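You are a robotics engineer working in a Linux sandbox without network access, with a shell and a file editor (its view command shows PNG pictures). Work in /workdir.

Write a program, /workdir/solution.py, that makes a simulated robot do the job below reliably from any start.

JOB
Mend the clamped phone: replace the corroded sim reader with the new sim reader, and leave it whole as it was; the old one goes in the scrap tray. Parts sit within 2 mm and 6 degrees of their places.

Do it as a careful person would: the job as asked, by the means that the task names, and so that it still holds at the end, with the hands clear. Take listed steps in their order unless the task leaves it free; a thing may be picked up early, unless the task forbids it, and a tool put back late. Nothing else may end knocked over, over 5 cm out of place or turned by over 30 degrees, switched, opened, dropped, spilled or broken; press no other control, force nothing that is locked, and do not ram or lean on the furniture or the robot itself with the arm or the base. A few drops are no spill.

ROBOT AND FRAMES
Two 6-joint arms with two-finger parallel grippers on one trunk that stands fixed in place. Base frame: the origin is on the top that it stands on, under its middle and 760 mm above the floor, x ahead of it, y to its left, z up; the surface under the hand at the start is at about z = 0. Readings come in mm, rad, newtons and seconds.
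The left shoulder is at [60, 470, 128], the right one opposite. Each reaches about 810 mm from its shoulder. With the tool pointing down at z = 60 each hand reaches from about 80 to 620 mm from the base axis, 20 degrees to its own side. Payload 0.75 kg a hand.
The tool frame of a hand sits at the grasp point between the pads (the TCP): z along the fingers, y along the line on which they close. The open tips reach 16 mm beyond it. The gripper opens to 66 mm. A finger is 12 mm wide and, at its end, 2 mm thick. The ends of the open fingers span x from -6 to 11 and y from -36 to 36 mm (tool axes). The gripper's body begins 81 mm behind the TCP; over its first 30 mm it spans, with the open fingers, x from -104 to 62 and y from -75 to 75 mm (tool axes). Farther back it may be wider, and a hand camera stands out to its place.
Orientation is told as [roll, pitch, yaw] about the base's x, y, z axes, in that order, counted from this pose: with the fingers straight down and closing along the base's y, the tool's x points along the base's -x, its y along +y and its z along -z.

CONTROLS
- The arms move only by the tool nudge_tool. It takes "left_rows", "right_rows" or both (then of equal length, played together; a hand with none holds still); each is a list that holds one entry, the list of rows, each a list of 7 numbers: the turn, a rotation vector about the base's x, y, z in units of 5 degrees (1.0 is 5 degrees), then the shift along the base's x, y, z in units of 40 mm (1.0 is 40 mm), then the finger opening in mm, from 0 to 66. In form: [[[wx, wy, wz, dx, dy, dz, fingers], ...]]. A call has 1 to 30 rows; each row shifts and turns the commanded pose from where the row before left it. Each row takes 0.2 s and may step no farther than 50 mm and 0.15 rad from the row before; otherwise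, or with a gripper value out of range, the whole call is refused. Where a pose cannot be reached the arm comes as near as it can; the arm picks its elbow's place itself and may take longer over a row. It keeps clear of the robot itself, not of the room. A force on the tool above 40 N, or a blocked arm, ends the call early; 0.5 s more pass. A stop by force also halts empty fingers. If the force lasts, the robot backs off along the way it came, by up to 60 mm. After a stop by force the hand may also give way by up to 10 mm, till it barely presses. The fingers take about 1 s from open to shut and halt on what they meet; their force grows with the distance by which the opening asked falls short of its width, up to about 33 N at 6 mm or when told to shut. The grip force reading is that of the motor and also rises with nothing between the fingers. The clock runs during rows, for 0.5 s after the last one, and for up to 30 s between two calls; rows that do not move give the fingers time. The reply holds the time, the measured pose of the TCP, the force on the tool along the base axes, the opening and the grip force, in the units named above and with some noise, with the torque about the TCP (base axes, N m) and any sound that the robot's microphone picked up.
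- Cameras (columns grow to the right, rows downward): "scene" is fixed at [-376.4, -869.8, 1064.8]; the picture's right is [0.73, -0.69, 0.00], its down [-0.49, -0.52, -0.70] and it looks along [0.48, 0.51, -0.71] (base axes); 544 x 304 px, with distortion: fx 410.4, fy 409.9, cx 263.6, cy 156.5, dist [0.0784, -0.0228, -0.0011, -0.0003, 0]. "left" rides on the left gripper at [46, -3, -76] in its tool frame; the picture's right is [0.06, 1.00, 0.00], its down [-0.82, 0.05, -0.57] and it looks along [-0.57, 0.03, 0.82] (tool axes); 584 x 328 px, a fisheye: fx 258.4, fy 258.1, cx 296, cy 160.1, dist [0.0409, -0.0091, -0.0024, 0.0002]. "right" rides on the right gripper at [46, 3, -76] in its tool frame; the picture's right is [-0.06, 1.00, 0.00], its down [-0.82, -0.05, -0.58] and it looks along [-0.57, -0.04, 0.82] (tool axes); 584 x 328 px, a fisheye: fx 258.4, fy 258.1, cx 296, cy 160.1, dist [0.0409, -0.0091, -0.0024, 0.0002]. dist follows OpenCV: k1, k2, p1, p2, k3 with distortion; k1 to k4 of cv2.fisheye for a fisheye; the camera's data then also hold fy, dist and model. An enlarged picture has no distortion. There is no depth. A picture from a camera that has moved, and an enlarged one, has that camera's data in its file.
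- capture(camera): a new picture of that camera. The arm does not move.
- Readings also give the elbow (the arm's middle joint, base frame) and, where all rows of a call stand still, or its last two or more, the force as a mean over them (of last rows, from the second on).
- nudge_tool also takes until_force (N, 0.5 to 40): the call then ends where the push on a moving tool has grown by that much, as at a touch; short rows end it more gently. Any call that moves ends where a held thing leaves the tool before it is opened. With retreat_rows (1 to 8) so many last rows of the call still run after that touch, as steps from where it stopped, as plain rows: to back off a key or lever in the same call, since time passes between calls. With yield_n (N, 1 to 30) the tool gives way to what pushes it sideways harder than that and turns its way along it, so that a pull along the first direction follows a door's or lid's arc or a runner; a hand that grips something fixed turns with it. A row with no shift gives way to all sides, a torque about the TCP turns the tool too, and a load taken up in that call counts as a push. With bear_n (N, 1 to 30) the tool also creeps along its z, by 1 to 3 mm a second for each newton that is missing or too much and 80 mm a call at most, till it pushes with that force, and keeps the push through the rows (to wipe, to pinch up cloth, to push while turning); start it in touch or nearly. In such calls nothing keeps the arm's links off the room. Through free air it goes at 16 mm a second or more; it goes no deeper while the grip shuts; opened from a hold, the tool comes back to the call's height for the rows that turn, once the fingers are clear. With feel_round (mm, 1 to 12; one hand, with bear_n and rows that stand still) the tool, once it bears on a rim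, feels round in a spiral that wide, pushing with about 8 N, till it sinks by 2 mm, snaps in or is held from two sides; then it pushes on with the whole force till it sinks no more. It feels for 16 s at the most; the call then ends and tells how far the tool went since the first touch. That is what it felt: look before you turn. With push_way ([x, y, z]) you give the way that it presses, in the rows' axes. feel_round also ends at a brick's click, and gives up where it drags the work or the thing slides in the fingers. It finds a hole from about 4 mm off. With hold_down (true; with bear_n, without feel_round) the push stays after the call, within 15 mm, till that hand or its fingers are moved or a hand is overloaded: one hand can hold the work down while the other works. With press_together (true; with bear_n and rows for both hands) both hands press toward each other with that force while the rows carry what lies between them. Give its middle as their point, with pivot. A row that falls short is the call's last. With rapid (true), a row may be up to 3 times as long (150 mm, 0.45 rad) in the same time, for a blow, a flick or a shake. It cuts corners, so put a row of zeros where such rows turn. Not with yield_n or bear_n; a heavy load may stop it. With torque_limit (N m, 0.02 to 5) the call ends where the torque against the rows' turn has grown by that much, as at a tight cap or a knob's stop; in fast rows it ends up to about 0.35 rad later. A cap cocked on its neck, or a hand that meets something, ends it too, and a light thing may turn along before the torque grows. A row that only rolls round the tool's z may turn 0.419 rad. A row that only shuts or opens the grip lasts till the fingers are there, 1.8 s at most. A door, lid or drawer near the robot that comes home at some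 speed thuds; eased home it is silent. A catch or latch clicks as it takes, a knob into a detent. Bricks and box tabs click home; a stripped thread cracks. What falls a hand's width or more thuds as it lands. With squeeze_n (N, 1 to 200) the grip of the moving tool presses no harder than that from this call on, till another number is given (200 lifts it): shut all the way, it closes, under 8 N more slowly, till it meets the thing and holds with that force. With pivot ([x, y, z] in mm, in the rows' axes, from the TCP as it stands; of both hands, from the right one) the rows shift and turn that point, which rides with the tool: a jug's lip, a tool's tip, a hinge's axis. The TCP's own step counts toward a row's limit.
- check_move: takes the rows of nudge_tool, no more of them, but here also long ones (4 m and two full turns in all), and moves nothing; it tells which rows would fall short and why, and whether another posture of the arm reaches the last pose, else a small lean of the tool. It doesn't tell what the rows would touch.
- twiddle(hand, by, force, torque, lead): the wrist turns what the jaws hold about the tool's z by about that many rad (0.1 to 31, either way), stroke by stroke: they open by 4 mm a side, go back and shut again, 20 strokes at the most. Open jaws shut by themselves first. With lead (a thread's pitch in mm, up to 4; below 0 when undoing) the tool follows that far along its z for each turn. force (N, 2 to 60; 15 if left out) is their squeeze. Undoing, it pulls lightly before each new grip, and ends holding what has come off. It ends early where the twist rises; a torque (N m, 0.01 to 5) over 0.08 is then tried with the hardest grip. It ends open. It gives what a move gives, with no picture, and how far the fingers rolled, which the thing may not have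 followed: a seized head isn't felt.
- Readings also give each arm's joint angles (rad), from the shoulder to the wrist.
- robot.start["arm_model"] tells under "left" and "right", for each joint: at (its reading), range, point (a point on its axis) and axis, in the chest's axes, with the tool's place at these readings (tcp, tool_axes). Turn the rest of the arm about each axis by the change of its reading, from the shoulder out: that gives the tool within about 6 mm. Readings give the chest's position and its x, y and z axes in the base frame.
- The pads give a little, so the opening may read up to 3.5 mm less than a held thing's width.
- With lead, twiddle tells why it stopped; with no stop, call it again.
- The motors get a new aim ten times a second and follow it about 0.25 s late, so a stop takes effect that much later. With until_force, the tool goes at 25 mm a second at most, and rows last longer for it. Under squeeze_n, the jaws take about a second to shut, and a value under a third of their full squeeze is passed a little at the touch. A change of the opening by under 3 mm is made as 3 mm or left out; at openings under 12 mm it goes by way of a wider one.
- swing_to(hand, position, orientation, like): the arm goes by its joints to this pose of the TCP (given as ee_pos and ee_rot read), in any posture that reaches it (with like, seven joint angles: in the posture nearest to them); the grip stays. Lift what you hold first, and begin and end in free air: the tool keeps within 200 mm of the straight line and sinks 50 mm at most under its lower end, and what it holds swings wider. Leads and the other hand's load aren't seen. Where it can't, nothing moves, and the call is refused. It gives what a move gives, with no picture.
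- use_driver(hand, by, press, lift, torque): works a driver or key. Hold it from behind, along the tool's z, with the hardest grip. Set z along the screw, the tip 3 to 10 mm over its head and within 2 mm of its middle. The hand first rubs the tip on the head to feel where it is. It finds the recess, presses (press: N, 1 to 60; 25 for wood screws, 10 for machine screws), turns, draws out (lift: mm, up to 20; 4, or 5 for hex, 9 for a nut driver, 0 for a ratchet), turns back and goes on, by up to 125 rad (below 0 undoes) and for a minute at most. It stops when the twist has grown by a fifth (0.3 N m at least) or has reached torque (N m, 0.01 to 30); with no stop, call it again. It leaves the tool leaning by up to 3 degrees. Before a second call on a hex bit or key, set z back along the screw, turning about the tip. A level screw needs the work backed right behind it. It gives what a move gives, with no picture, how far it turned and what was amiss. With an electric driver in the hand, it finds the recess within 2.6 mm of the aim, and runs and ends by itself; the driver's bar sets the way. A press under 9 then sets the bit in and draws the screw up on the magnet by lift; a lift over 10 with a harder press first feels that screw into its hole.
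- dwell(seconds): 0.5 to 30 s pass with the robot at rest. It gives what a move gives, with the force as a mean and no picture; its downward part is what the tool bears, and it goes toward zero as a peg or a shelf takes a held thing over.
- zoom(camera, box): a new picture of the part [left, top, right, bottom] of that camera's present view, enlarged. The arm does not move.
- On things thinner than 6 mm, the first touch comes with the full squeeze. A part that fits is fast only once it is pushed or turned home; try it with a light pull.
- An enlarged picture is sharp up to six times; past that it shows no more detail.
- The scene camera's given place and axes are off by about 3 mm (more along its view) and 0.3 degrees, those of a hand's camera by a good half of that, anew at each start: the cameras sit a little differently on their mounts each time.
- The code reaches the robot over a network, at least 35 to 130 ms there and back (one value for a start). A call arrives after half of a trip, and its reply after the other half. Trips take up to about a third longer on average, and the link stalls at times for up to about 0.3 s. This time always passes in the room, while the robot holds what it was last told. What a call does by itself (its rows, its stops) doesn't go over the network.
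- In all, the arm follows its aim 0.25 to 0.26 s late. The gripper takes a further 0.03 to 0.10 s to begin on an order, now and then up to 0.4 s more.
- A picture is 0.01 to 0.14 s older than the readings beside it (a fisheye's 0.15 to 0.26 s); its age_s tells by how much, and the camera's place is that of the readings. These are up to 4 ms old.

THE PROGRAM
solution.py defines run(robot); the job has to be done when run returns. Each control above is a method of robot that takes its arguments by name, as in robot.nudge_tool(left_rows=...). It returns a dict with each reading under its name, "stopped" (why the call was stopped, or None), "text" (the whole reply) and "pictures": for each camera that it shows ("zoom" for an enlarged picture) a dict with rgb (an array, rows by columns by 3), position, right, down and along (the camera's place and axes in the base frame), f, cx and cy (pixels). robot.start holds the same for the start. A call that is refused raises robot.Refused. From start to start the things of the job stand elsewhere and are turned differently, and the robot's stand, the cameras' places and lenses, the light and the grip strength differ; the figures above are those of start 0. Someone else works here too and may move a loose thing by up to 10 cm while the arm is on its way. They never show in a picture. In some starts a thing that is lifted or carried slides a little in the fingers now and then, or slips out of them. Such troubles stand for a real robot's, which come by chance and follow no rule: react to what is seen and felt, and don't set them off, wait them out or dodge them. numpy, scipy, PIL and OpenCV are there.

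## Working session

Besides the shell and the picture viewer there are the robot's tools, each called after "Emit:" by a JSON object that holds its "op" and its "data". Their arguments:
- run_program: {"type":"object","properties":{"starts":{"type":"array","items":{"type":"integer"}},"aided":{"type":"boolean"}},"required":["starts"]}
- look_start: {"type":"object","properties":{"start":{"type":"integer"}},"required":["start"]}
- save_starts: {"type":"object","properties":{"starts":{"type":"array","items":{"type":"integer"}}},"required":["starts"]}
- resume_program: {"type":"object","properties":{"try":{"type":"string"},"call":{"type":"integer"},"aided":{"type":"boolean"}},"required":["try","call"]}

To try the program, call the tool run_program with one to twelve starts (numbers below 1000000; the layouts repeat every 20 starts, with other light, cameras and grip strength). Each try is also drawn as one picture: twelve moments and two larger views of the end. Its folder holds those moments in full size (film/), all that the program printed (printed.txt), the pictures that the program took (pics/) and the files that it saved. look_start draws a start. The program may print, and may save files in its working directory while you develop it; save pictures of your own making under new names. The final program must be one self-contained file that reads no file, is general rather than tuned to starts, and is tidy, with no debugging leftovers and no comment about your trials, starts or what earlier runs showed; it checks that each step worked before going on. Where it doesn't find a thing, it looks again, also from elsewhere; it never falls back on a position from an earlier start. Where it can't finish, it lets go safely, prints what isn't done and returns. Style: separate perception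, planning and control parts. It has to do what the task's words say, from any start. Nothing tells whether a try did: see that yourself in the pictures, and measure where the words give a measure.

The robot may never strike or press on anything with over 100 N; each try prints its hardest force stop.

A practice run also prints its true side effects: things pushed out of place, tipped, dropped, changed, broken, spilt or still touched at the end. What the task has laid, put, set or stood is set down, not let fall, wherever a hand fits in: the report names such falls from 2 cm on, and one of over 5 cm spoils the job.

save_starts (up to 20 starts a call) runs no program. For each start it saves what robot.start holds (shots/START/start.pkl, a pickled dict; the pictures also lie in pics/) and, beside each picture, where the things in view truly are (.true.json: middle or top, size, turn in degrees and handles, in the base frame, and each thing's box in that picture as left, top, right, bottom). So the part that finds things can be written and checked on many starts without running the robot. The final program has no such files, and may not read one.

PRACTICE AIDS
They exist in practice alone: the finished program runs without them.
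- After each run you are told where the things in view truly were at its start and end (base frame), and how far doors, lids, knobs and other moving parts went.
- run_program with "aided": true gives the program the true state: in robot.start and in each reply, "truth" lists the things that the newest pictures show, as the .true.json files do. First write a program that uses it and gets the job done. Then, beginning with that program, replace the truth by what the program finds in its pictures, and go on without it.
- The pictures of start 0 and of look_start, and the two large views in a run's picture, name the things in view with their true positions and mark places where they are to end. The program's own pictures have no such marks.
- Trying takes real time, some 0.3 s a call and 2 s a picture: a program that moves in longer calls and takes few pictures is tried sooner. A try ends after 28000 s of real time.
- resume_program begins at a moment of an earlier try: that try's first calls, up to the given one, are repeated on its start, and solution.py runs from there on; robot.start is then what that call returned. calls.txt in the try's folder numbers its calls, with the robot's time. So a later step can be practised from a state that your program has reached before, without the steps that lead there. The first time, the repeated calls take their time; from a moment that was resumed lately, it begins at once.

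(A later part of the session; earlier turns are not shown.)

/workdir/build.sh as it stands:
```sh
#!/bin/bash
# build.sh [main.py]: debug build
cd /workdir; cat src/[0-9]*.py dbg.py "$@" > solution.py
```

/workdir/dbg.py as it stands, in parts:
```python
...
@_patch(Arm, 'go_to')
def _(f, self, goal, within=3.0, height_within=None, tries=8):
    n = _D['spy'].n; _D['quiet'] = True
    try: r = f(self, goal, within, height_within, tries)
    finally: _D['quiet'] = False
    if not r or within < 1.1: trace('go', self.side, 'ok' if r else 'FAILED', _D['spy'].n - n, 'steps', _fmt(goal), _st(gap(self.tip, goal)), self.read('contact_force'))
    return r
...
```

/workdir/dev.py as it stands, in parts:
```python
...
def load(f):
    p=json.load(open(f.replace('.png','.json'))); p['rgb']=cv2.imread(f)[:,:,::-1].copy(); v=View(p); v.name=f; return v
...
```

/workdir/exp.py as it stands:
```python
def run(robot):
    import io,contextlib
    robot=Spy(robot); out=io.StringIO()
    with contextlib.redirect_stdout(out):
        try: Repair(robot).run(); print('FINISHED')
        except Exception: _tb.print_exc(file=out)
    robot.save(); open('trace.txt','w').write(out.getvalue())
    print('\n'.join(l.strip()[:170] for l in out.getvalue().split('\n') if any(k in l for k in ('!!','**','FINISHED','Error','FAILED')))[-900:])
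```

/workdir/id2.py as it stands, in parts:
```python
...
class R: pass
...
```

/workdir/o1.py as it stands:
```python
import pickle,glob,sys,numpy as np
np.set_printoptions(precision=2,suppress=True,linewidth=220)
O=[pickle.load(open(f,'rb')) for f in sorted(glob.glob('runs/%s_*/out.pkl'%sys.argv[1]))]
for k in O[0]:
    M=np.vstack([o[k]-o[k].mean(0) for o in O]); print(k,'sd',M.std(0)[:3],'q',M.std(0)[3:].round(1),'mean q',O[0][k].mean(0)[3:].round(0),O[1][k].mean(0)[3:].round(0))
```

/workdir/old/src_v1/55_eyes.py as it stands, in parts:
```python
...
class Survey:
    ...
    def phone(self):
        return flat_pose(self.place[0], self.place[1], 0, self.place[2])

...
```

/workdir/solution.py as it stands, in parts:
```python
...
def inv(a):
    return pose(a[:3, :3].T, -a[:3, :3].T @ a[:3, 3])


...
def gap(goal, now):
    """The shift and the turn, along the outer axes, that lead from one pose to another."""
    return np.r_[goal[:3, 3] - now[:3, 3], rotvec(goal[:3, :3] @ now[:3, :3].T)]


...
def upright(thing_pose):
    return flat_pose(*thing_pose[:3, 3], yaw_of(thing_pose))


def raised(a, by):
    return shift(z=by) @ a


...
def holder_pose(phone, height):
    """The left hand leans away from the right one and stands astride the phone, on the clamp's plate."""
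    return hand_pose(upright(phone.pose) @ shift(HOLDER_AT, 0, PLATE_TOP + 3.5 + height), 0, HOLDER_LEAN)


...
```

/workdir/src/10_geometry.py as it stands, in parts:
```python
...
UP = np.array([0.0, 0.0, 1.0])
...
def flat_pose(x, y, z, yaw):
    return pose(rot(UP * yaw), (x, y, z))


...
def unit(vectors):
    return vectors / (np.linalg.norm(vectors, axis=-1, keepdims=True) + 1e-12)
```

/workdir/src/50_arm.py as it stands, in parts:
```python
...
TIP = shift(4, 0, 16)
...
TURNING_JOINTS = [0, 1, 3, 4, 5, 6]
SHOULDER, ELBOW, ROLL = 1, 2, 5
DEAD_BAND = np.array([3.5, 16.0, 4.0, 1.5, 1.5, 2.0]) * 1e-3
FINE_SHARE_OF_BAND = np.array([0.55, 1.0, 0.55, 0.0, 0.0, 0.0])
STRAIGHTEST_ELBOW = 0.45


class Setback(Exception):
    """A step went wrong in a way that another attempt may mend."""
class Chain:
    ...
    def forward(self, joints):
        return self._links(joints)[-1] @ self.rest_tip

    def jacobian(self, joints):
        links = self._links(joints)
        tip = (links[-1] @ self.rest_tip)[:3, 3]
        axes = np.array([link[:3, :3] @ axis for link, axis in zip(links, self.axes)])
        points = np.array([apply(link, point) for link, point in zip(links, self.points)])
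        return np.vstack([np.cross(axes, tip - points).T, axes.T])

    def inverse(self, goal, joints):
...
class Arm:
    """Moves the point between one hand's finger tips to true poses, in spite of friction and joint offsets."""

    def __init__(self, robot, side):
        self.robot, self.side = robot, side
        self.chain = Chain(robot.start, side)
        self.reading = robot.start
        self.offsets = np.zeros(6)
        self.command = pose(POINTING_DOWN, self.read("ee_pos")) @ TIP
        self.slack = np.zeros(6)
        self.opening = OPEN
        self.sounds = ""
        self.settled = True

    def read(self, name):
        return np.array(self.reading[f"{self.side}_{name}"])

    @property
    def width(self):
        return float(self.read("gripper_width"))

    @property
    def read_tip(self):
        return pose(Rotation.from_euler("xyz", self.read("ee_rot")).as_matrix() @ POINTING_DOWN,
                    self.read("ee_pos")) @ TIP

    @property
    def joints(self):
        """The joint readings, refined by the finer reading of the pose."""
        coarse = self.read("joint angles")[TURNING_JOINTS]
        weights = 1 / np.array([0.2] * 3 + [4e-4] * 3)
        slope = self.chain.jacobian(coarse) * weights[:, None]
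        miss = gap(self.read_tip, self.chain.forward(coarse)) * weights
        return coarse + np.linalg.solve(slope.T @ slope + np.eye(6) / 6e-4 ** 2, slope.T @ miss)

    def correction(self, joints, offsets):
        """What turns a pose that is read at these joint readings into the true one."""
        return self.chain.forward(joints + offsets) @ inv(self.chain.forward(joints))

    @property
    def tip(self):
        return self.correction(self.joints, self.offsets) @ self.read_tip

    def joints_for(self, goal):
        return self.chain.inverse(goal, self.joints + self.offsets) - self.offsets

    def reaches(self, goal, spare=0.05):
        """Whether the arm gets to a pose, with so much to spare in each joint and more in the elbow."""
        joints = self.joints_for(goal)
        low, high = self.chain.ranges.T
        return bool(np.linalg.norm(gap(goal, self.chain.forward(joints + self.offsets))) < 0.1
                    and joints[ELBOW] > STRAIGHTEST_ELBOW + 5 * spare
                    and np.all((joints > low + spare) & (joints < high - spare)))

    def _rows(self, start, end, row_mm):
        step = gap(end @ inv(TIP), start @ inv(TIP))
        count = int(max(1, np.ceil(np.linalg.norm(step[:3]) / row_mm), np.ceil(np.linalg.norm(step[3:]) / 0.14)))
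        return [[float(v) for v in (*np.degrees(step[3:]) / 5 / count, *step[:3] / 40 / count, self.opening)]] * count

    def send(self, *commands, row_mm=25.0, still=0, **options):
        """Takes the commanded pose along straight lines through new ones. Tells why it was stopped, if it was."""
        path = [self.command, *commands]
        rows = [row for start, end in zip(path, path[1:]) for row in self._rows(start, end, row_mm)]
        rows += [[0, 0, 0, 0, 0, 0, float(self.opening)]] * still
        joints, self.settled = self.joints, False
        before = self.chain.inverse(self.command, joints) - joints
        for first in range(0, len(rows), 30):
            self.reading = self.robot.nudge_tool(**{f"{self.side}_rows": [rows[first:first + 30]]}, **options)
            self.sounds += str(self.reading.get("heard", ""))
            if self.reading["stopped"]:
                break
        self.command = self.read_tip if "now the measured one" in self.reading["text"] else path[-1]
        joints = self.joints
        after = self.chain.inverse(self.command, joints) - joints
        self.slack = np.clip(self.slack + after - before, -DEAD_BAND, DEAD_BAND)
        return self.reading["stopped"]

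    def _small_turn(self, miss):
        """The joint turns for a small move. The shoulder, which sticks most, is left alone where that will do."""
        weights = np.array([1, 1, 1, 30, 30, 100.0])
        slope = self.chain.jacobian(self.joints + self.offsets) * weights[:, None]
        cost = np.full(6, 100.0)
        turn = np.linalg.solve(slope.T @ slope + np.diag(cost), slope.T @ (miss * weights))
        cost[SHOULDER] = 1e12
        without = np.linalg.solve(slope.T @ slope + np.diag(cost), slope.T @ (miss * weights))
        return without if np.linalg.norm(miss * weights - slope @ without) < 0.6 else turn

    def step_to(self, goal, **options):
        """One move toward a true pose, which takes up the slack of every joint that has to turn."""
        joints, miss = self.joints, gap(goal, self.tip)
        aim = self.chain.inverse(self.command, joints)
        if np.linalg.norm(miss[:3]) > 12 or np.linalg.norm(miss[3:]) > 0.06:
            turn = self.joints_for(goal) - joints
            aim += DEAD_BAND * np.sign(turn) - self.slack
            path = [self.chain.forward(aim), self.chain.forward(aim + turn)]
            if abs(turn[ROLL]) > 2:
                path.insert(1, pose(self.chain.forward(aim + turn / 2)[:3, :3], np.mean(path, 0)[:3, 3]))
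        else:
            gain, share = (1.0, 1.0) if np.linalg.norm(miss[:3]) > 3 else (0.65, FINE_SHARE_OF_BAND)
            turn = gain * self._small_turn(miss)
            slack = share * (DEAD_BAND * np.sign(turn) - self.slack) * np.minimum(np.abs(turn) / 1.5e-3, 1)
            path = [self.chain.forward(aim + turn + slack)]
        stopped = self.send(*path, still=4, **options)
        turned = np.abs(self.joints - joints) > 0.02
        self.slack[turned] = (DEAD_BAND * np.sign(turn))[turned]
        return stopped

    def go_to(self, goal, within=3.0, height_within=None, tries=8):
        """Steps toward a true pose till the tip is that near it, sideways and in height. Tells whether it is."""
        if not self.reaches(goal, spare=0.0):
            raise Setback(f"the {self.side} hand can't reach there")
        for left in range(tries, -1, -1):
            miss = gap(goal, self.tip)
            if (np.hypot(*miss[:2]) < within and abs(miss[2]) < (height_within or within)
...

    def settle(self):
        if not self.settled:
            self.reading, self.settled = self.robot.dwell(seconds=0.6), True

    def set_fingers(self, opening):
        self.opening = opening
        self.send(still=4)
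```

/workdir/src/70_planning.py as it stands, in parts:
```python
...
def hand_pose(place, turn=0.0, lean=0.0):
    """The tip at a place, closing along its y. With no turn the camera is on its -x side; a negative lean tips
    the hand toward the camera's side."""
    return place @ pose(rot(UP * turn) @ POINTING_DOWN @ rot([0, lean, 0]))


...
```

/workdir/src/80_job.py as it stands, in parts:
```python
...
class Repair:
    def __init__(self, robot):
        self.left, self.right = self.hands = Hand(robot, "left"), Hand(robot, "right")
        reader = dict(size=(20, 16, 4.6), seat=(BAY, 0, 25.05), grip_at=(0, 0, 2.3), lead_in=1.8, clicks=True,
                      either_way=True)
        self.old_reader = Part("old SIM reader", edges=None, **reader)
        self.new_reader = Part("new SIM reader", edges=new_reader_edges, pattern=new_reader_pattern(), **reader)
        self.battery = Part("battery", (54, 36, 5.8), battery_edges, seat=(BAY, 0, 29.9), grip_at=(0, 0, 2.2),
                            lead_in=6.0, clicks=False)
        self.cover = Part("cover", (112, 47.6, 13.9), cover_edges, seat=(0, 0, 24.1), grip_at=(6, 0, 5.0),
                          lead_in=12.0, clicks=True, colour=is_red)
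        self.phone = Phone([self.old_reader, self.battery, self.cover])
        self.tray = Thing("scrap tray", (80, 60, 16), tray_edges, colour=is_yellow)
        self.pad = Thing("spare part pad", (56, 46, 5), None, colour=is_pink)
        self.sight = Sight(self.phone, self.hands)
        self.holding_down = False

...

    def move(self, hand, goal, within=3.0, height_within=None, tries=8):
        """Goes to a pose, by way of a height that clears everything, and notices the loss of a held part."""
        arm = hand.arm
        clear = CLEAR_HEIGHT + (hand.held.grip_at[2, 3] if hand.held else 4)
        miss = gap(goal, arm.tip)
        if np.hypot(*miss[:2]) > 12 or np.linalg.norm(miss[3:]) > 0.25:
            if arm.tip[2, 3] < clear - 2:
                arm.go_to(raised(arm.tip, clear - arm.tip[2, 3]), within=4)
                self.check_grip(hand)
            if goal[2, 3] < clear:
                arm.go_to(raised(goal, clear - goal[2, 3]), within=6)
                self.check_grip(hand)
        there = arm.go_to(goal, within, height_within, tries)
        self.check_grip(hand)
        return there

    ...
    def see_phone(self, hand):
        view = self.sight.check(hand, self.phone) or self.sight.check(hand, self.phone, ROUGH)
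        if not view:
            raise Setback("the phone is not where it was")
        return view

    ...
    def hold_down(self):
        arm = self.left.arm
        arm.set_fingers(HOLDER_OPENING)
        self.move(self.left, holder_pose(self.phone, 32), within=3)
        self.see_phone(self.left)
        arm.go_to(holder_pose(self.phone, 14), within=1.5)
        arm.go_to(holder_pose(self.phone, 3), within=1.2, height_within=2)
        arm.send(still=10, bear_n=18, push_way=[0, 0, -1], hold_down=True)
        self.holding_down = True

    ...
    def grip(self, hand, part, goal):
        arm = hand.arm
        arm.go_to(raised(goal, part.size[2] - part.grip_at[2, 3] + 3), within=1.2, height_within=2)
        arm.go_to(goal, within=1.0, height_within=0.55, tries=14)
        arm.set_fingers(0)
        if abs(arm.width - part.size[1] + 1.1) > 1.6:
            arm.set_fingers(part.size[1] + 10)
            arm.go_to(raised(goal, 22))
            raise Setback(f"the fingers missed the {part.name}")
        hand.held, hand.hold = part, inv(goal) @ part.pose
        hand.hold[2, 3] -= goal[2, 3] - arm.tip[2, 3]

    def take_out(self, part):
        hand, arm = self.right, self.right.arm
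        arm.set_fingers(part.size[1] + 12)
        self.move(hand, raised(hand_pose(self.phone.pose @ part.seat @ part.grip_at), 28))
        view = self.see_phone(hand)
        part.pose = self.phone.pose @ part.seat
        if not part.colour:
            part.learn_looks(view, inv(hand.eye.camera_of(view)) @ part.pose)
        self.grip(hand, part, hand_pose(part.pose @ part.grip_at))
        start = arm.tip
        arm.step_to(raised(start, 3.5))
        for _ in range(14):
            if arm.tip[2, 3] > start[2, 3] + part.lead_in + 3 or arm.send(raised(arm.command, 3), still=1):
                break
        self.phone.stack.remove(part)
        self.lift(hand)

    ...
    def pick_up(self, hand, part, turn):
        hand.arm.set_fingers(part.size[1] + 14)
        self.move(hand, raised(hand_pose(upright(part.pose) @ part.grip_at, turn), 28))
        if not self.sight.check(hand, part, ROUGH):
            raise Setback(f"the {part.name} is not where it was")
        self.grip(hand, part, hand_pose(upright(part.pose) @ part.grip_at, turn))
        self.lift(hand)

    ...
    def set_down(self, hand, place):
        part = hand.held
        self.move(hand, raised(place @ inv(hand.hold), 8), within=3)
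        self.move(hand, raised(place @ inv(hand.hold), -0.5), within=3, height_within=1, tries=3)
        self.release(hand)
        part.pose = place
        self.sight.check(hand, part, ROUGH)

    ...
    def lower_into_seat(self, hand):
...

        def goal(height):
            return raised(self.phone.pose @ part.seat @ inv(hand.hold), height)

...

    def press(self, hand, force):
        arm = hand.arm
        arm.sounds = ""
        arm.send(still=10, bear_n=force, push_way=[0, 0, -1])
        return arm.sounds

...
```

```bash
cd /workdir && python3 o1.py 025
```

```text
(293, 'A3') sd [0.47 0.71 0.72] q [1.  3.  5.1 1.  3.6 1.9] mean q [  4.   5. -12.  -4.  30.   3.] [ 4.  4. -8. -3. 21.  2.]
(293, 'A6') sd [0.51 0.37 0.72] q [1.2 3.1 4.6 1.1 3.9 2.7] mean q [  5.   7. -22.  -6.  36.   2.] [  3.   6. -15.  -5.  26.  -1.]
(293, 'A12') sd [0.51 0.45 0.87] q [1.3 2.9 4.  1.3 4.4 3. ] mean q [  1.   7. -23.  -7.  34.  -1.] [  0.   3. -13.  -6.  23.  -2.]
(293, 'Ag') sd [0.45 0.44 0.81] q [0.9 2.4 3.4 0.9 2.6 2.5] mean q [ -1.   5. -23.  -4.  30.   4.] [-4. -1. -6. -2. 14. -1.]
(293, 'B6') sd [0.48 0.59 0.46] q [1.  3.1 4.9 1.1 3.3 1.2] mean q [ -1.   2. -15.   0.  24.   3.] [-6. -2. -3.  0. 10.  0.]
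(293, 'Bg') sd [0.64 0.41 0.46] q [1.2 2.9 5.3 2.  4.7 2.1] mean q [ -0.  -0. -12.  -1.  21.   4.] [-8. -5.  3. -1.  5. -3.]
(293, 'B12') sd [1.24 0.77 2.11] q [1.6 3.  5.9 3.  6.6 2.5] mean q [ 3.  2. -1.  3.  9.  3.] [ -6.  -3.  12.   6.  -8. -13.]
(293, 'K6') sd [0.92 0.56 0.66] q [1.8 1.9 3.1 1.9 3.  2.1] mean q [ 3.  0. 14.  9. -8. -6.] [ -3.   1.  18.   7. -16. -14.]
(293, 'J6') sd [0.5  0.53 1.06] q [1.3 2.4 3.4 1.9 3.3 2. ] mean q [  3.  -1.  14.   8. -12.  -4.] [ -3.  -1.  15.   6. -16. -13.]
(293, 'Jg') sd [0.51 0.54 0.75] q [0.9 3.1 4.9 1.7 3.2 2.1] mean q [  4.  -6.  21.   9. -19.  -2.] [ -4.   3.  10.  10. -17. -11.]
(293, 'Ig') sd [0.48 0.64 0.55] q [0.9 2.8 4.1 1.6 2.4 2.5] mean q [  6.  -4.  29.   7. -14.   2.] [ -4.   6.  14.   6. -16.  -8.]
(343, 'A3') sd [0.59 0.67 0.96] q [1.6 3.8 6.5 1.3 5.  1.7] mean q [  8. -10.  38.   5. -23.   4.] [ -3.   5.  15.   7. -20.  -9.]
(343, 'A6') sd [0.5  0.48 1.41] q [1.1 3.4 4.1 1.4 2.9 1.8] mean q [  8. -11.  42.   7. -27.   3.] [ -4.   6.  17.   6. -23.  -9.]
(343, 'A12') sd [0.95 0.43 0.71] q [1.6 4.9 7.4 1.5 4.9 2. ] mean q [  4.  -1.  28.   5. -16.  -1.] [ -7.  21.  -2.   8. -13. -14.]
(343, 'Ag') sd [0.56 0.4  0.85] q [1.2 3.8 5.4 1.3 3.5 2.2] mean q [  3.   3.  21.   4. -11.   2.] [ -9.  28. -11.  10.  -8. -13.]
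(343, 'B6') sd [0.38 0.5  0.85] q [0.7 3.6 6.5 1.1 5.7 1.8] mean q [  4.   1.  26.   4. -13.   0.] [ -9.  27.  -3.   8. -16. -13.]
(343, 'Bg') sd [0.59 0.57 0.69] q [0.9 4.6 7.8 2.  5.1 1.7] mean q [ 4.  8. 14.  4. -8. -1.] [-10.  23.   5.  12. -24. -17.]
(343, 'B12') sd [0.49 0.88 1.18] q [ 1.2  6.6 13.9  2.2  9.9  2. ] mean q [  3.  26. -18.   4.  10.  -1.] [ -8.  38. -33.  10.   4. -16.]
(343, 'K6') sd [0.52 0.62 1.11] q [1.6 4.2 6.8 2.1 4.7 1.7] mean q [  0.  32. -30.   6.  16.  -3.] [ -6.  49. -56.   6.  22. -13.]
(343, 'J6') sd [0.62 0.48 1.21] q [1.2 3.5 5.9 1.8 4.  2. ] mean q [ -0.  32. -42.   7.  24.  -3.] [ -6.  44. -54.   6.  19. -14.]
(343, 'Jg') sd [0.56 0.65 1.31] q [1.  3.4 6.7 1.8 4.7 1.4] mean q [ -1.  36. -53.   8.  29.  -1.] [ -6.  47. -60.   7.  21. -15.]
(343, 'Ig') sd [0.55 0.48 0.74] q [1.1 3.7 5.6 1.2 4.4 1.1] mean q [  0.  37. -46.   5.  27.   1.] [ -5.  46. -59.  10.  24. -13.]
```

```bash
cd /workdir && sed -n 20,23p runs/025_start0/calls.txt | cut -c1-900; python3 - <<'E'
import pickle,numpy as np
np.set_printoptions(precision=1,suppress=True,linewidth=220)
for s in (0,1):
    o=pickle.load(open(f'/workdir/runs/025_start{s}/out.pkl','rb'))
    for k in ((293,'B12'),(343,'B12'),(343,'B6')):
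        print(s,k); print(o[k][:,:3].T)
E
```

```text
20 61.0 s nudge_tool
21 64.6 s nudge_tool
22 68.2 s nudge_tool
23 71.8 s nudge_tool
0 (293, 'B12')
[[-0.9 -2.1 -1.1 -1.2 -2.3 -2.7 -2.3 -3.7 -4.3 -4.  -4.6 -4.4]
 [-1.3 -1.5 -1.1 -0.9 -1.6  0.1 -0.6 -0.8 -0.3 -1.  -0.3  1.4]
 [ 3.3  2.4  1.7  0.5  0.1 -1.4 -1.6 -1.8 -1.3 -3.2 -3.4 -4.2]]
0 (343, 'B12')
[[-2.4 -1.8 -2.8 -1.1 -1.9 -0.9 -2.3 -2.6 -1.5 -1.8 -0.9 -1.3]
 [ 1.2  1.8  2.   1.5  1.   1.1  2.1  1.7  2.6  2.7  2.9  4.2]
 [-7.2 -7.8 -9.1 -9.8 -9.5 -9.  -9.  -8.6 -6.6 -8.3 -8.9 -9.2]]
0 (343, 'B6')
[[ -4.3  -4.1  -4.4  -3.9  -4.2  -4.2  -4.8  -4.1  -4.   -4.4  -5.1  -5.2]
 [ -1.9  -1.8  -0.4  -1.   -0.5  -0.6  -0.7  -1.1  -1.3   0.5  -1.3  -0.9]
 [ -9.5  -7.9 -10.1  -9.6  -8.7  -8.2  -7.1  -8.7  -9.5  -7.1  -8.9  -8.4]]
1 (293, 'B12')
[[ 3.1  2.3  2.7  2.3  1.6  1.6  1.3  0.4  0.3 -0.5 -0.  -0.5]
 [-3.1 -2.9 -2.8 -2.9 -2.2 -2.2 -1.9 -1.5 -1.4 -1.5 -0.9 -0.8]
 [ 1.1  0.1 -0.7 -0.9 -1.3 -2.  -2.6 -2.7 -4.4 -3.5 -5.  -5.2]]
1 (343, 'B12')
[[  4.5   4.5   4.9   4.9   4.    4.5   5.    5.1   4.4   4.7   5.    4.8]
 [  1.5   2.4   2.1   2.2   2.6   2.5   3.3   3.    3.2   3.9   4.2   4.6]
 [-13.6 -13.  -12.3 -11.1 -10.5 -11.5 -10.2 -10.8 -10.8 -10.4  -9.1  -8.6]]
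1 (343, 'B6')
[[  4.7   4.4   4.1   3.9   4.1   4.3   4.2   4.2   4.7   3.4   4.4   4.1]
 [  0.6   0.9   0.8   1.3   0.9   1.4   0.9   0.9   0.9   1.8   0.6   0.9]
 [-12.6 -12.5 -13.3 -12.7 -13.7 -15.2 -14.2 -13.8 -13.9 -14.  -14.3 -14.4]]
```

```bash
cd /workdir; python3 - <<'E'
import pickle,glob,numpy as np
np.set_printoptions(precision=2,suppress=True,linewidth=220)
O=[pickle.load(open(f,'rb')) for f in sorted(glob.glob('runs/025_*/out.pkl'))]
for name in dict.fromkeys(k[1] for k in O[0]):
    M=[]
    for o in O:
        for X in (293,343):
            m=o[X,name][:,:3]; t=np.arange(len(m)); A=np.c_[t,t*0+1]; M.append(m-A@np.linalg.lstsq(A,m,rcond=None)[0])
    M=np.vstack(M); print(name,M.std(0)*np.sqrt(12/10),np.abs(M).max(0))
from id2 import *
r=R(); r.start=pickle.load(open('shots/0/start.pkl','rb')); arm=Arm(r,'right')
for X,Y in ((293,3),(343,3),(343,-97),(195,-90)):
    q=arm.joints_for(hand_pose(flat_pose(X,Y,28,-np.pi/2))); J=arm.chain.jacobian(q); rad=unit(np.array([X-60,Y+470,0.])); B=np.array([rad,np.cross(UP,rad),UP])
    print(X,Y,q,'\n',B@J[:3]/1000)
E
```

```text
A3 [0.47 0.69 0.86] [1.   1.74 2.77]
A6 [0.46 0.46 0.97] [1.27 1.07 2.86]
A12 [0.37 0.37 0.77] [1.   0.81 1.81]
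Ag [0.5  0.45 0.84] [1.81 1.24 2.11]
B6 [0.45 0.57 0.63] [1.09 1.69 1.53]
Bg [0.5  0.38 0.55] [1.28 1.23 1.26]
B12 [0.46 0.46 0.68] [0.97 1.15 2.04]
K6 [0.58 0.61 0.79] [1.28 1.39 2.12]
J6 [0.59 0.52 1.14] [1.6  1.37 2.51]
Jg [0.49 0.5  1.03] [1.33 1.14 2.3 ]
Ig [0.49 0.57 0.65] [1.08 1.2  1.77]
293 3 [1.11 0.68 1.16 0.   1.3  2.68] 
 [[-0.   -0.1  -0.3   0.   -0.22  0.  ]
 [ 0.53  0.    0.    0.21  0.   -0.  ]
 [ 0.   -0.53 -0.29  0.   -0.    0.  ]]
343 3 [1.03 0.78 0.98 0.   1.38 2.6 ] 
 [[-0.   -0.1  -0.27  0.   -0.22  0.  ]
 [ 0.55  0.    0.    0.21  0.   -0.  ]
 [ 0.   -0.55 -0.3   0.   -0.    0.  ]]
343 -97 [0.92 0.48 1.51 0.   1.15 2.49] 
 [[-0.   -0.1  -0.34  0.   -0.22  0.  ]
 [ 0.47  0.    0.    0.2   0.   -0.  ]
 [ 0.   -0.47 -0.28  0.   -0.    0.  ]]
195 -90 [1.23 0.29 1.82 0.   1.03 2.8 ] 
 [[-0.   -0.1  -0.37  0.   -0.22  0.  ]
 [ 0.4   0.    0.    0.18  0.   -0.  ]
 [ 0.   -0.4  -0.26  0.   -0.    0.  ]]
```

```bash
cd /workdir && cp -r src old/src_v2 && python3 - <<'E'
p='src/50_arm.py'; s=open(p).read()
s=s.replace('''SHOULDER, ELBOW, ROLL = 1, 2, 5
DEAD_BAND = np.array([3.5, 16.0, 4.0, 1.5, 1.5, 2.0]) * 1e-3
FINE_SHARE_OF_BAND = np.array([0.55, 1.0, 0.55, 0.0, 0.0, 0.0])
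''','''SHOULDER, ELBOW, ROLL = 1, 2, 5
DEAD_BAND = np.array([3.5, 16.0, 4.0, 1.5, 1.5, 2.0]) * 1e-3
RUN_UP = np.array([9.0, -52.0, 28.0, 4.0, -26.0, 8.0]) * 1e-3
RUN_IN = (1.0, 1.0, 0.6, 0.35, 0.18, 0.08, 0.03, 0.0)
''')
s=s.replace('''    """Moves the point between one hand's finger tips to true poses, in spite of friction and joint offsets."""
''','''    """Moves the point between one hand's finger tips to true poses, in spite of friction and joint offsets.

    Friction lets each joint lag behind its aim by up to its dead band; `slack` is that lag at present, and
    `lead` is how far the aims must lie from the joints' goals in a landing.
    """
''')
s=s.replace('''        self.slack = np.zeros(6)
''','''        self.slack, self.lead, self.landings = np.zeros(6), np.zeros(6), 0
''')
i=s.index('    def _rows(self'); j=s.index('    def settle(self')
s=s[:i]+'''    @property
    def aim(self):
        return self.chain.inverse(self.command, self.joints)

    def _rows(self, start, end, row_mm):
        """Rows between two commanded poses. The robot rounds each shift to 0.1 mm, so they keep to that grid."""
        start, end = start @ inv(TIP), end @ inv(TIP)
        step = gap(end, start)
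        count = int(max(1, np.ceil(np.linalg.norm(step[:3]) / row_mm), np.ceil(np.linalg.norm(step[3:]) / 0.14)))
        shifts = np.diff(np.round(np.linspace(start[:3, 3], end[:3, 3], count + 1), 1), axis=0)
        return [[float(v) for v in (*np.degrees(step[3:]) / 5 / count, *by / 40, self.opening)] for by in shifts]

    def send(self, *aims, still=4, row_mm=25.0, **options):
        """Takes the command along straight lines through these joint aims. Tells why it was stopped, if it was."""
        path = [self.command, *map(self.chain.forward, aims)]
        rows = [row for start, end in zip(path, path[1:]) for row in self._rows(start, end, row_mm)]
        rows += [[0, 0, 0, 0, 0, 0, float(self.opening)]] * still
        before, self.settled = self.aim - self.joints, still >= 6
        for first in range(0, len(rows), 30):
            self.reading = self.robot.nudge_tool(**{f"{self.side}_rows": [rows[first:first + 30]]}, **options)
            self.sounds += str(self.reading.get("heard", ""))
            if self.reading["stopped"]:
                break
        self.command = path[-1]
        if "now the measured one" in self.reading["text"]:
            self.command, self.landings = self.read_tip, 0
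        self.slack = np.clip(self.slack + self.aim - self.joints - before, -DEAD_BAND, DEAD_BAND)
        return self.reading["stopped"]

    def step_to(self, goal, **options):
        """One coarse move to a true pose, which first takes up the slack of every joint."""
        joints = self.joints
        turn = self.joints_for(goal) - joints
        aim = self.aim + DEAD_BAND * np.sign(turn) - self.slack
        halfway = [aim + turn / 2] if abs(turn[ROLL]) > 2 else []
        stopped = self.send(aim, *halfway, aim + turn, **options)
        turned = np.abs(self.joints - joints) > 0.02
        self.slack[turned], self.landings = (DEAD_BAND * np.sign(turn))[turned], 0
        return stopped

    def land(self, goal):
        """One fine move. A short run-up brings each joint in from the same side every time, the tip from above."""
        slack = -DEAD_BAND * np.sign(RUN_UP)
        if not self.landings:
            self.lead = self.aim - self.joints - self.slack + slack
        aim = self.joints_for(goal) + self.lead
        lifted = aim + RUN_UP * (np.arange(6) == SHOULDER)
        stopped = self.send(lifted, *(aim + RUN_UP * share for share in RUN_IN), still=6)
        if not stopped:
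            self.slack, self.landings = slack, self.landings + 1
            self.lead += (aim - self.joints - self.lead) / min(self.landings, 2.5)
        return stopped

    def go_to(self, goal, within=6.0, height_within=None, tries=6):
        """Moves till the tip is that near a true pose, sideways and in height. Tells whether it is."""
        if not self.reaches(goal, spare=0.0):
            raise Setback(f"the {self.side} hand can't reach there")
        for left in range(tries, -1, -1):
            miss = gap(goal, self.tip)
            if (np.hypot(*miss[:2]) < within and abs(miss[2]) < (height_within or within)
                    and np.linalg.norm(miss[3:]) < 0.015 + within * 0.005 and (self.landings or within > 3)):
                return True
            near = np.hypot(*miss[:2]) < 12 and abs(miss[2]) < 35 and np.linalg.norm(miss[3:]) < 0.15
            if not left or (self.land if near and within <= 3 else self.step_to)(goal):
                return False

    def _upward(self, wrist):
        """The joint turns that lift the tip straight up by 1 mm; `wrist` weighs the wrist's part in them."""
        slope = self.chain.jacobian(self.joints + self.offsets)[:3]
        weighted = slope.T * np.array([1, 1, 1, wrist, wrist, 0])[:, None]
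        return weighted @ np.linalg.solve(slope @ weighted, UP)

    def poised_over(self, goal, height):
        """The pose from which sinking by that height leads to a goal."""
        return self.chain.forward(self.joints_for(goal) + self.offsets + self._upward(0) * height)

    def sink(self, depth):
        """Goes straight down after a landing, with no joint turning back."""
        steps = np.linspace(0, depth, 3 + int(depth / 2))[1:]
        return self.send(*(self.aim - self._upward(0) * steps[:, None]))

    def pull(self, height):
        """Goes straight up, sharing the load between the shoulder and the elbow."""
        upward = self._upward(12)
        aim = self.aim + (DEAD_BAND * np.sign(upward) - self.slack) * (np.abs(upward) > 2e-4)
        self.landings = 0
        return self.send(aim, aim + upward * height / 2, aim + upward * height, still=2)

'''+s[j:]
s=s.replace("        self.send(still=4)\n","        self.send()\n")
open(p,'w').write(s)

p='src/80_job.py'; s=open(p).read()
s=s.replace("def move(self, hand, goal, within=3.0, height_within=None, tries=8):","def move(self, hand, goal, within=6.0, height_within=None, tries=6):")
s=s.replace("arm.go_to(raised(arm.tip, clear - arm.tip[2, 3]), within=4)","arm.go_to(raised(arm.tip, clear - arm.tip[2, 3]), within=5)")
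s=s.replace("arm.go_to(raised(goal, clear - goal[2, 3]), within=6)","arm.go_to(raised(goal, clear - goal[2, 3]), within=8)")
s=s.replace('''        arm.go_to(holder_pose(self.phone, 14), within=1.5)
        arm.go_to(holder_pose(self.phone, 3), within=1.2, height_within=2)
''','''        arm.go_to(holder_pose(self.phone, 16), within=1.8, height_within=3)
        arm.go_to(holder_pose(self.phone, 3), within=1.5, height_within=2)
''')
s=s.replace('''        arm.go_to(raised(goal, part.size[2] - part.grip_at[2, 3] + 3), within=1.2, height_within=2)
        arm.go_to(goal, within=1.0, height_within=0.55, tries=14)
''','''        arm.go_to(raised(goal, part.size[2] - part.grip_at[2, 3] + 4), within=2, height_within=2)
        arm.go_to(goal, within=1.3, height_within=0.6, tries=10)
''')
s=s.replace("self.move(hand, raised(hand_pose(self.phone.pose @ part.seat @ part.grip_at), 28))","self.move(hand, raised(hand_pose(self.phone.pose @ part.seat @ part.grip_at), 26), within=3)")
s=s.replace("self.move(hand, raised(hand_pose(upright(part.pose) @ part.grip_at, turn), 28))","self.move(hand, raised(hand_pose(upright(part.pose) @ part.grip_at, turn), 26), within=3)")
s=s.replace('''        arm.step_to(raised(start, 3.5))
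        for _ in range(14):
            if arm.tip[2, 3] > start[2, 3] + part.lead_in + 3 or arm.send(raised(arm.command, 3), still=1):
''','''        for _ in range(14):
            if arm.tip[2, 3] > start[2, 3] + part.lead_in + 3 or arm.pull(4):
''')
s=s.replace('''        self.move(hand, raised(place @ inv(hand.hold), 8), within=3)
        self.move(hand, raised(place @ inv(hand.hold), -0.5), within=3, height_within=1, tries=3)
''','''        self.move(hand, raised(place @ inv(hand.hold), 6), within=3)
        hand.arm.sink((hand.arm.tip @ hand.hold)[2, 3] - place[2, 3] + 1.0)
''')
i=s.index("        def goal(height):"); j=s.index("    def press(self")
s=s[:i]+'''        def goal():
            return self.phone.pose @ part.seat @ inv(hand.hold)

        self.move(hand, raised(goal(), max(part.lead_in + 12, 22)), within=3)
        self.see_phone(hand)
        self.move(hand, arm.poised_over(goal(), part.lead_in + 4), within=1.5)
        self.see_phone(hand)
        self.move(hand, arm.poised_over(goal(), part.lead_in + 2.5), within=0.5, height_within=1.2, tries=12)
        arm.sink(gap(arm.tip, goal())[2] + 1.5)
        return gap(arm.tip, goal())

'''+s[j:]
s=s.replace("grip_at=(0, 0, 2.3)","grip_at=(0, 0, 2.8)")
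open(p,'w').write(s)

p='dbg.py'; s=open(p).read()
s=s.replace("def _(f, self, goal, within=3.0, height_within=None, tries=8):","def _(f, self, goal, within=6.0, height_within=None, tries=6):").replace("within < 1.1","within < 1.6")
open(p,'w').write(s)
E
./build.sh exp.py; python3 -c "exec(open('/workdir/solution.py').read())"
```

```text
(no output)
```

Emit:
{"op": "run_program", "data": {"starts": [0]}}

```text
start 0: the program ran to its end; ended at 325 s after 158 calls; force stops 0; side effects: none; picture: runs/026_start0/film.png
truly, at the start (base frame, mm): clamped keypad phone middle [293.0, 10.0, 19.0], turned -90.0 degrees; new sim reader middle [295.0, 170.0, 18.0], turned -90.0 degrees; battery cover middle [293.0, 10.0, 32.0], turned -90.0 degrees; scrap tray top [278.0, -187.0, 17.0], turned -97.0 degrees; scrap tray middle [278.0, -187.0, 21.0], turned -97.0 degrees; opening card middle [380.0, -34.0, 4.0], turned -20.0 degrees; glue remover middle [454.0, -174.0, 28.0], turned 9.0 degrees; toothbrush middle [446.0, -91.0, 12.0], turned -4.0 degrees; precision screwdriver middle [440.0, -108.0, 12.0], turned -3.0 degrees; right mouse button middle [380.0, -263.0, 37.0], slid to -0.0 (shut 0.0, open 1.0); scroll wheel middle [379.0, -276.0, 41.0], turned to 0.0 degrees (shut 0.0, open 360.0); computer mouse middle [355.0, -277.0, 32.0], turned 4.0 degrees; left mouse button middle [382.0, -289.0, 37.0], slid to -0.0 (shut 0.0, open 1.0); slim screwdriver middle [486.0, -129.0, 4.0], turned 0.0 degrees; spare part pad middle [295.0, 170.0, 10.0], turned -90.0 degrees; tweezer leg middle [413.0, 24.0, 7.0], turned to -0.0 degrees (shut 0.0, open 5.0)
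truly, at the end (base frame, mm): clamped keypad phone middle [294.0, 10.0, 19.0], turned -90.0 degrees; keypad phone battery middle [223.0, 81.0, 3.0], turned -91.0 degrees; new sim reader middle [294.0, 3.0, 28.0], turned -90.0 degrees; battery cover middle [197.0, -97.0, 7.0], turned -89.0 degrees; scrap tray top [278.0, -187.0, 17.0], turned -97.0 degrees; spare part pad middle [296.0, 170.0, 10.0], turned -90.0 degrees; opening card middle [381.0, -34.0, 4.0], turned -20.0 degrees; hot air hose middle [352.0, 360.0, 27.0]; tweezer leg middle [414.0, 24.0, 7.0], turned to -0.0 degrees (shut 0.0, open 5.0); silicone work mat middle [401.0, 100.0, 4.0], turned -90.0 degrees; tweezers middle [410.0, 17.0, 7.0], turned -159.0 degrees; magnet pin middle [422.0, 97.0, 16.0], turned -85.0 degrees; scrap tray middle [278.0, -187.0, 21.0], turned -97.0 degrees; magnet pin middle [461.0, 125.0, 16.0], turned -85.0 degrees; phone mainboard middle [461.0, 98.0, 16.0], turned -85.0 degrees; wide tooth comb middle [408.0, 387.0, 4.0], turned -33.0 degrees
truly, parts that move: right mouse button slides from 0 (shut) to 1 (open) mm: -0 at the start, -0 to -0 on the way, -0 at the end; scroll wheel turns from 0 (shut) to 360 (open) degrees: 0 at the start, 0 to 0 on the way, 0 at the end; left mouse button slides from 0 (shut) to 1 (open) mm: -0 at the start, -0 to -0 on the way, -0 at the end; tweezer leg turns from 0 (shut) to 5 (open) degrees: -0 at the start, -0 to -0 on the way, -0 at the end; remover speed button slides from 0 (shut) to 1 (open) mm: -0 at the start, -0 to -0 on the way, -0 at the end
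!! [49 t=97] None ['heard: pop']
!! [94 t=188] None ['heard: pop']
!! [147 t=303] None ['heard: snap']
** raised Setback('the battery is not where it was')
** raised Setback('the battery is not where it was')
** raised Setback('the battery is not where it was')
try: Repair(robot).run(); print('FINISHED')
r = f(self, *a, **k)
r = f(self, *a, **k)
r = f(self, *a, **k)
```

```bash
cd /workdir; grep -v survey runs/026_start0/trace.txt | cut -c1-170 | sed -n 16,140p
```

```text
    m009 phone 299 1.0 [0.36 1.02 0.01 | 0.3 0.1 0.0]
    m010 phone 258 0.95 [-1.06 -0.58 0.58 | -0.2 -0.0 0.1]
  #32 hold_down
    send left [291.06  28.25  73.6 ] F [ 2.9 -2.8  3. ] w 59.0 cmd-read [-0.18 -3.34 -0.18] L 3.0  
    m011 phone 219 0.85 [0.54 1.33 -1.28 | -0.5 0.3 0.2]
    go left ok 2 steps <292.4 52.4 19.8 yaw 92.0 tilt 44.7> [-0.36 0.58 -0.11 | 0.3 -0.4 -0.2] [-4.5  5.7  2.6]
    send left [298.95  40.47  19.32] F [-4.8  3.7 19.5] w 59.0 cmd-read [-1.18  6.45  0.76] L 19.5 18 18
  #41 take_out cover
    send right [ 300.49 -198.32  159.21] F [ 0.   0.8 -1.2] w 60.1 cmd-read [-0.95  1.92 -0.35] L 21.8 18 
    m012 phone 215 0.96 [-1.17 0.87 0.48 | -0.2 0.2 -0.3]
    #45 grip right cover <294.9 9.6 29.3 yaw 91.7 tilt 0.3>
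      go right ok 1 steps <294.9 9.6 29.3 yaw 91.7 tilt 0.3> [0.37 -0.60 0.49 | -0.0 0.0 0.1] [-3.3 -5.3  1.2]
      send right [294.45   9.48  29.76] F [1.  3.2 5.7] w 46.8 cmd-read [ 3.82  2.85 -0.41] L 22.1 18 
    !! [49 t=97] None ['heard: pop']
    send right [294.77   9.49  36.53] F [ 1.3  3.7 -5. ] w 46.8 cmd-read [ 4.67  5.27 13.98] L 22.2 18 
    send right [295.13  10.13  42.69] F [ 2.1  5.2 -5.7] w 46.8 cmd-read [ 4.46  4.92 15.15] L 21.7 18 
    send right [295.84  10.98  49.22] F [ 0.8  0.5 -5.7] w 46.8 cmd-read [ 3.85  4.28 15.76] L 21.9 18 
    #51 lift right
      m013 cover 119 0.98 [0.04 0.10 -0.51 | 0.6 -0.2 -0.2]
           tip in part [ 5.98 -0.01  5.99] [-0.57  0.16  0.24]
  #53 free_spot cover (right)
    -> <197.7 -87.3 0.0 yaw -88.3 tilt 0.0>
  #53 set_down right <197.7 -87.3 0.0 yaw -88.3 tilt 0.0>
    send right [197.96 -95.52   6.12] F [-2.9 -7.8  4.3] w 46.8 cmd-read [ 2.36  4.95 -4.37] L 20.5 18 
    #58 release right
      send right [198.63 -95.67   3.84] F [-2.6 -6.8  0. ] w 56.9 cmd-read [ 1.67  5.06 -2.14] L 21.2 18 
    m014 cover 139 1.0 [1.73 0.90 -0.20 | 0.1 0.5 0.5]
  #62 take_out battery
    send right [201.08 -94.2   33.71] F [-1.  -1.3 -3.9] w 47.9 cmd-read [1.88 6.25 5.04] L 20.6 18 
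    m015 phone 184 0.94 [0.05 0.73 -0.08 | 0.1 0.1 0.0]
    #67 grip right battery <295.4 8.3 32.1 yaw 91.7 tilt 0.3>
      go right ok 1 steps <295.4 8.3 32.1 yaw 91.7 tilt 0.3> [-0.82 -0.90 0.27 | -0.3 0.1 -0.1] [ -4.9 -11.6  -1.4]
      send right [294.62   7.45  32.41] F [-3.4 -6.7  1.7] w 34.9 cmd-read [ 3.62  4.12 -0.58] L 20.2 18 
    send right [294.91   7.74  33.61] F [-0.1 -0.5 -8.6] w 34.9 cmd-read [ 4.65  6.56 19.24] L 21.4 18 
    send right [295.56   9.42  40.77] F [ 2.8  5.6 -4.4] w 34.9 cmd-read [ 3.97  4.7  16.11] L 20.2 18 
    send right [296.38  11.08  47.7 ] F [ 0.2  0.1 -5.7] w 34.9 cmd-read [ 3.74  4.25 15.61] L 23.2 18 
    #73 lift right
      m016 battery 75 1.0 [-0.56 -0.02 -0.33 | 0.2 0.0 0.0]
           tip in part [0.56 0.03 2.8 ] [-0.17 -0.04 -0.04]
  #75 free_spot battery (right)
    -> <194.6 32.4 0.0 yaw -88.3 tilt 0.0>
  #75 set_down right <194.6 32.4 0.0 yaw -88.3 tilt 0.0>
    send right [194.66  31.4    3.57] F [-0.9 -2.   2.9] w 34.9 cmd-read [ 2.54  3.48 -2.81] L 22.9 18 
    #80 release right
      send right [195.25  30.85   1.86] F [-2.6 -9.2  0.5] w 44.6 cmd-read [ 1.96  4.05 -1.09] L 21.7 18 
    m017 battery 86 1.0 [0.34 0.74 -0.47 | -0.2 0.3 -0.4]
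  #84 take_out old SIM reader
    send right [193.02  32.22  29.34] F [-0.2  0.6 -4.4] w 27.7 cmd-read [ 2.37  5.84 12.6 ] L 22.3 18 
    m018 phone 122 0.9 [-0.34 0.12 0.02 | -0.0 -0.0 0.0]
    #89 grip right old SIM reader <295.5 8.6 27.9 yaw 91.8 tilt 0.2>
      go right ok 1 steps <295.5 8.6 27.9 yaw 91.8 tilt 0.2> [0.30 0.56 -0.24 | -0.3 0.1 0.2] [-0.3 -0.8  1.7]
      send right [294.71  10.96  26.81] F [0.9 3.  2.8] w 14.8 cmd-read [4.12 1.34 0.8 ] L 21.5 18 
    !! [94 t=188] None ['heard: pop']
    send right [295.97  10.4   35.91] F [ 4.5 10.2 -2.3] w 14.8 cmd-read [ 4.04  4.4  12.76] L 22.4 18 
    #94 lift right
      m019 old SIM reader 85 0.94 [2.56 -0.03 -0.04 | -0.2 0.1 -0.2]
           tip in part [-2.56  0.02  1.75] [ 0.17 -0.05  0.2 ]
  #97 let_go_of_clamp
  #100 rest left
  #101 find right scrap tray <299.8 -134.2 9.6 yaw -88.2 tilt 0.2>
    m020 old SIM reader 90 1.0 [0.06 -0.03 -0.09 | -0.0 -0.2 0.0]
         tip in part [-2.61  0.05  1.85] [0.2  0.17 0.17]
    m021 scrap tray NO MATCH
    m022 scrap tray NO MATCH
    m023 old SIM reader 90 1.0 [0.02 -0.02 -0.07 | -0.0 -0.2 -0.0]
         tip in part [-2.62  0.06  1.92] [0.24 0.33 0.19]
    m024 scrap tray 73 1.0 [-0.50 1.41 4.43 | -1.0 0.6 -0.3]
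    m025 scrap tray 73 1.0 [0.50 -1.41 4.43 | 1.0 -0.6 -0.3]
  #109 set_down right <279.5 -182.0 18.0 yaw -88.2 tilt 0.0>
    send right [ 278.26 -181.6    19.78] F [-5.3 -6.   1. ] w 14.8 cmd-read [ 3.83  3.78 -3.74] L -1.0  
    #112 release right
      send right [ 278.21 -181.49   19.25] F [-2.6 -3.6  0.9] w 24.8 cmd-read [ 3.86  3.68 -3.22] L -1.0  
    m026 old SIM reader 89 0.99 [1.92 -0.51 -0.26 | -0.3 0.2 0.3]
  #117 rest right
  #119 find left new SIM reader <290.6 165.6 10.5 yaw -88.2 tilt 0.2>
    m027 new SIM reader 69 0.96 [0.62 -0.36 1.65 | 0.1 0.3 1.8]
    m028 new SIM reader 69 0.96 [5.96 -0.36 14.31 | 0.1 0.5 1.8]
    m029 new SIM reader 69 0.96 [-4.71 0.13 -10.97 | 0.1 0.1 1.8]
  #123 install new SIM reader
    #123 choose_grip new SIM reader (right,left) <295.5 8.6 25.1 yaw -88.2 tilt 0.2>
      -> (left,0.00)
    #123 rest right
    #123 pick_up left new SIM reader 0.00
      send left [297.25 201.81 122.59] F [-1.1  0.9  1.8] w 29.9 cmd-read [ 4.53 -8.41 24.14] L 1.8  
      m030 new SIM reader 68 0.94 [-0.78 0.39 0.15 | 0.1 -0.1 0.0]
      #128 grip left new SIM reader <291.4 176.0 20.0 yaw 91.9 tilt 0.0>
        go left ok 3 steps <291.4 176.0 20.0 yaw 91.9 tilt 0.0> [0.84 0.33 -0.27 | 0.1 0.1 0.2] [-5.1  7.   0.2]
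        send left [292.62 176.41  19.84] F [-2.8  4.2  0.1] w 14.8 cmd-read [  4.99 -10.64  27.45] L 0.1  
      #133 lift left
        m031 new SIM reader 62 0.91 [1.15 0.03 0.52 | 0.1 0.3 0.1]
             tip in part [-1.14 -0.03  2.12] [-0.08  0.16 -0.06]
    #137 lower_into_seat left
      m032 new SIM reader 63 0.95 [-0.13 -0.06 0.16 | 0.0 -0.2 0.0]
           tip in part [-1.    0.03  1.96] [-0.11  0.39 -0.09]
      m033 phone 125 0.98 [-0.89 -2.29 0.62 | -0.0 0.2 0.0]
      go left ok 2 steps <293.9 9.6 33.1 yaw 91.7 tilt 0.3> [-1.06 -0.16 -0.48 | 0.1 0.2 -0.1] [-5.4 11.6 -0.2]
      m034 new SIM reader 63 0.95 [-0.07 -0.02 0.10 | 0.1 0.1 0.1]
           tip in part [-0.93  0.05  1.87] [-0.17  0.31 -0.15]
      m035 phone 85 0.97 [0.02 0.11 -0.16 | 0.0 0.1 0.0]
      go left ok 1 steps <294.2 9.3 31.3 yaw 91.7 tilt 0.3> [0.23 -0.44 -0.07 | -0.2 -0.2 0.2] [-5.4  9.8 -0.8]
      send left [294.78   8.3   29.35] F [-7.1 12.8  3.2] w 14.8 cmd-read [ 5.91 -9.53 26.5 ] L 3.2  
      -> [0.62 -0.99 2.33 | -0.2 0.1 -0.1]
    #146 press left 20
      !! [147 t=303] None ['heard: snap']
      send left [294.96   6.99  27.16] F [-3.5  4.4 20.8] w 14.8 cmd-read [ 5.74 -8.22 28.62] L 20.8  20
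      -> snap
    #147 release left
      send left [299.85   6.69  27.04] F [ 0.1 -1.4 19.6] w 25.2 cmd-read [ 0.8  -7.87 28.65] L 19.6  
    #150 seat_error left new SIM reader
      m036 phone 137 0.99 [0.64 -0.46 0.39 | 0.0 -0.3 -0.0]
      m037 new SIM reader 69 0.96 [-0.41 -0.01 1.54 | 0.0 0.6 -0.1]
      -> [-0.41 -0.01 1.54 | 0.0 0.6 -0.1]
  #152 install battery
    #152 choose_grip battery (right,left) <293.8 7.8 30.2 yaw -88.2 tilt 0.1>
      -> (right,3.14)
    #152 rest left
    #153 pick_up right battery 3.14
      send right [ 292.34 -191.83  156.15] F [-1.3 -0.6 -0.9] w 49.7 cmd-read [ 1.23  0.7  -1.9 ] L -0.9  
      m038 battery NO MATCH
      ** raised Setback('the battery is not where it was')
    ** raised Setback('the battery is not where it was')
  ** raised Setback('the battery is not where it was')
Traceback (most recent call last):
  File "solution.py", line 1323, in run
    try: Repair(robot).run(); print('FINISHED')
```

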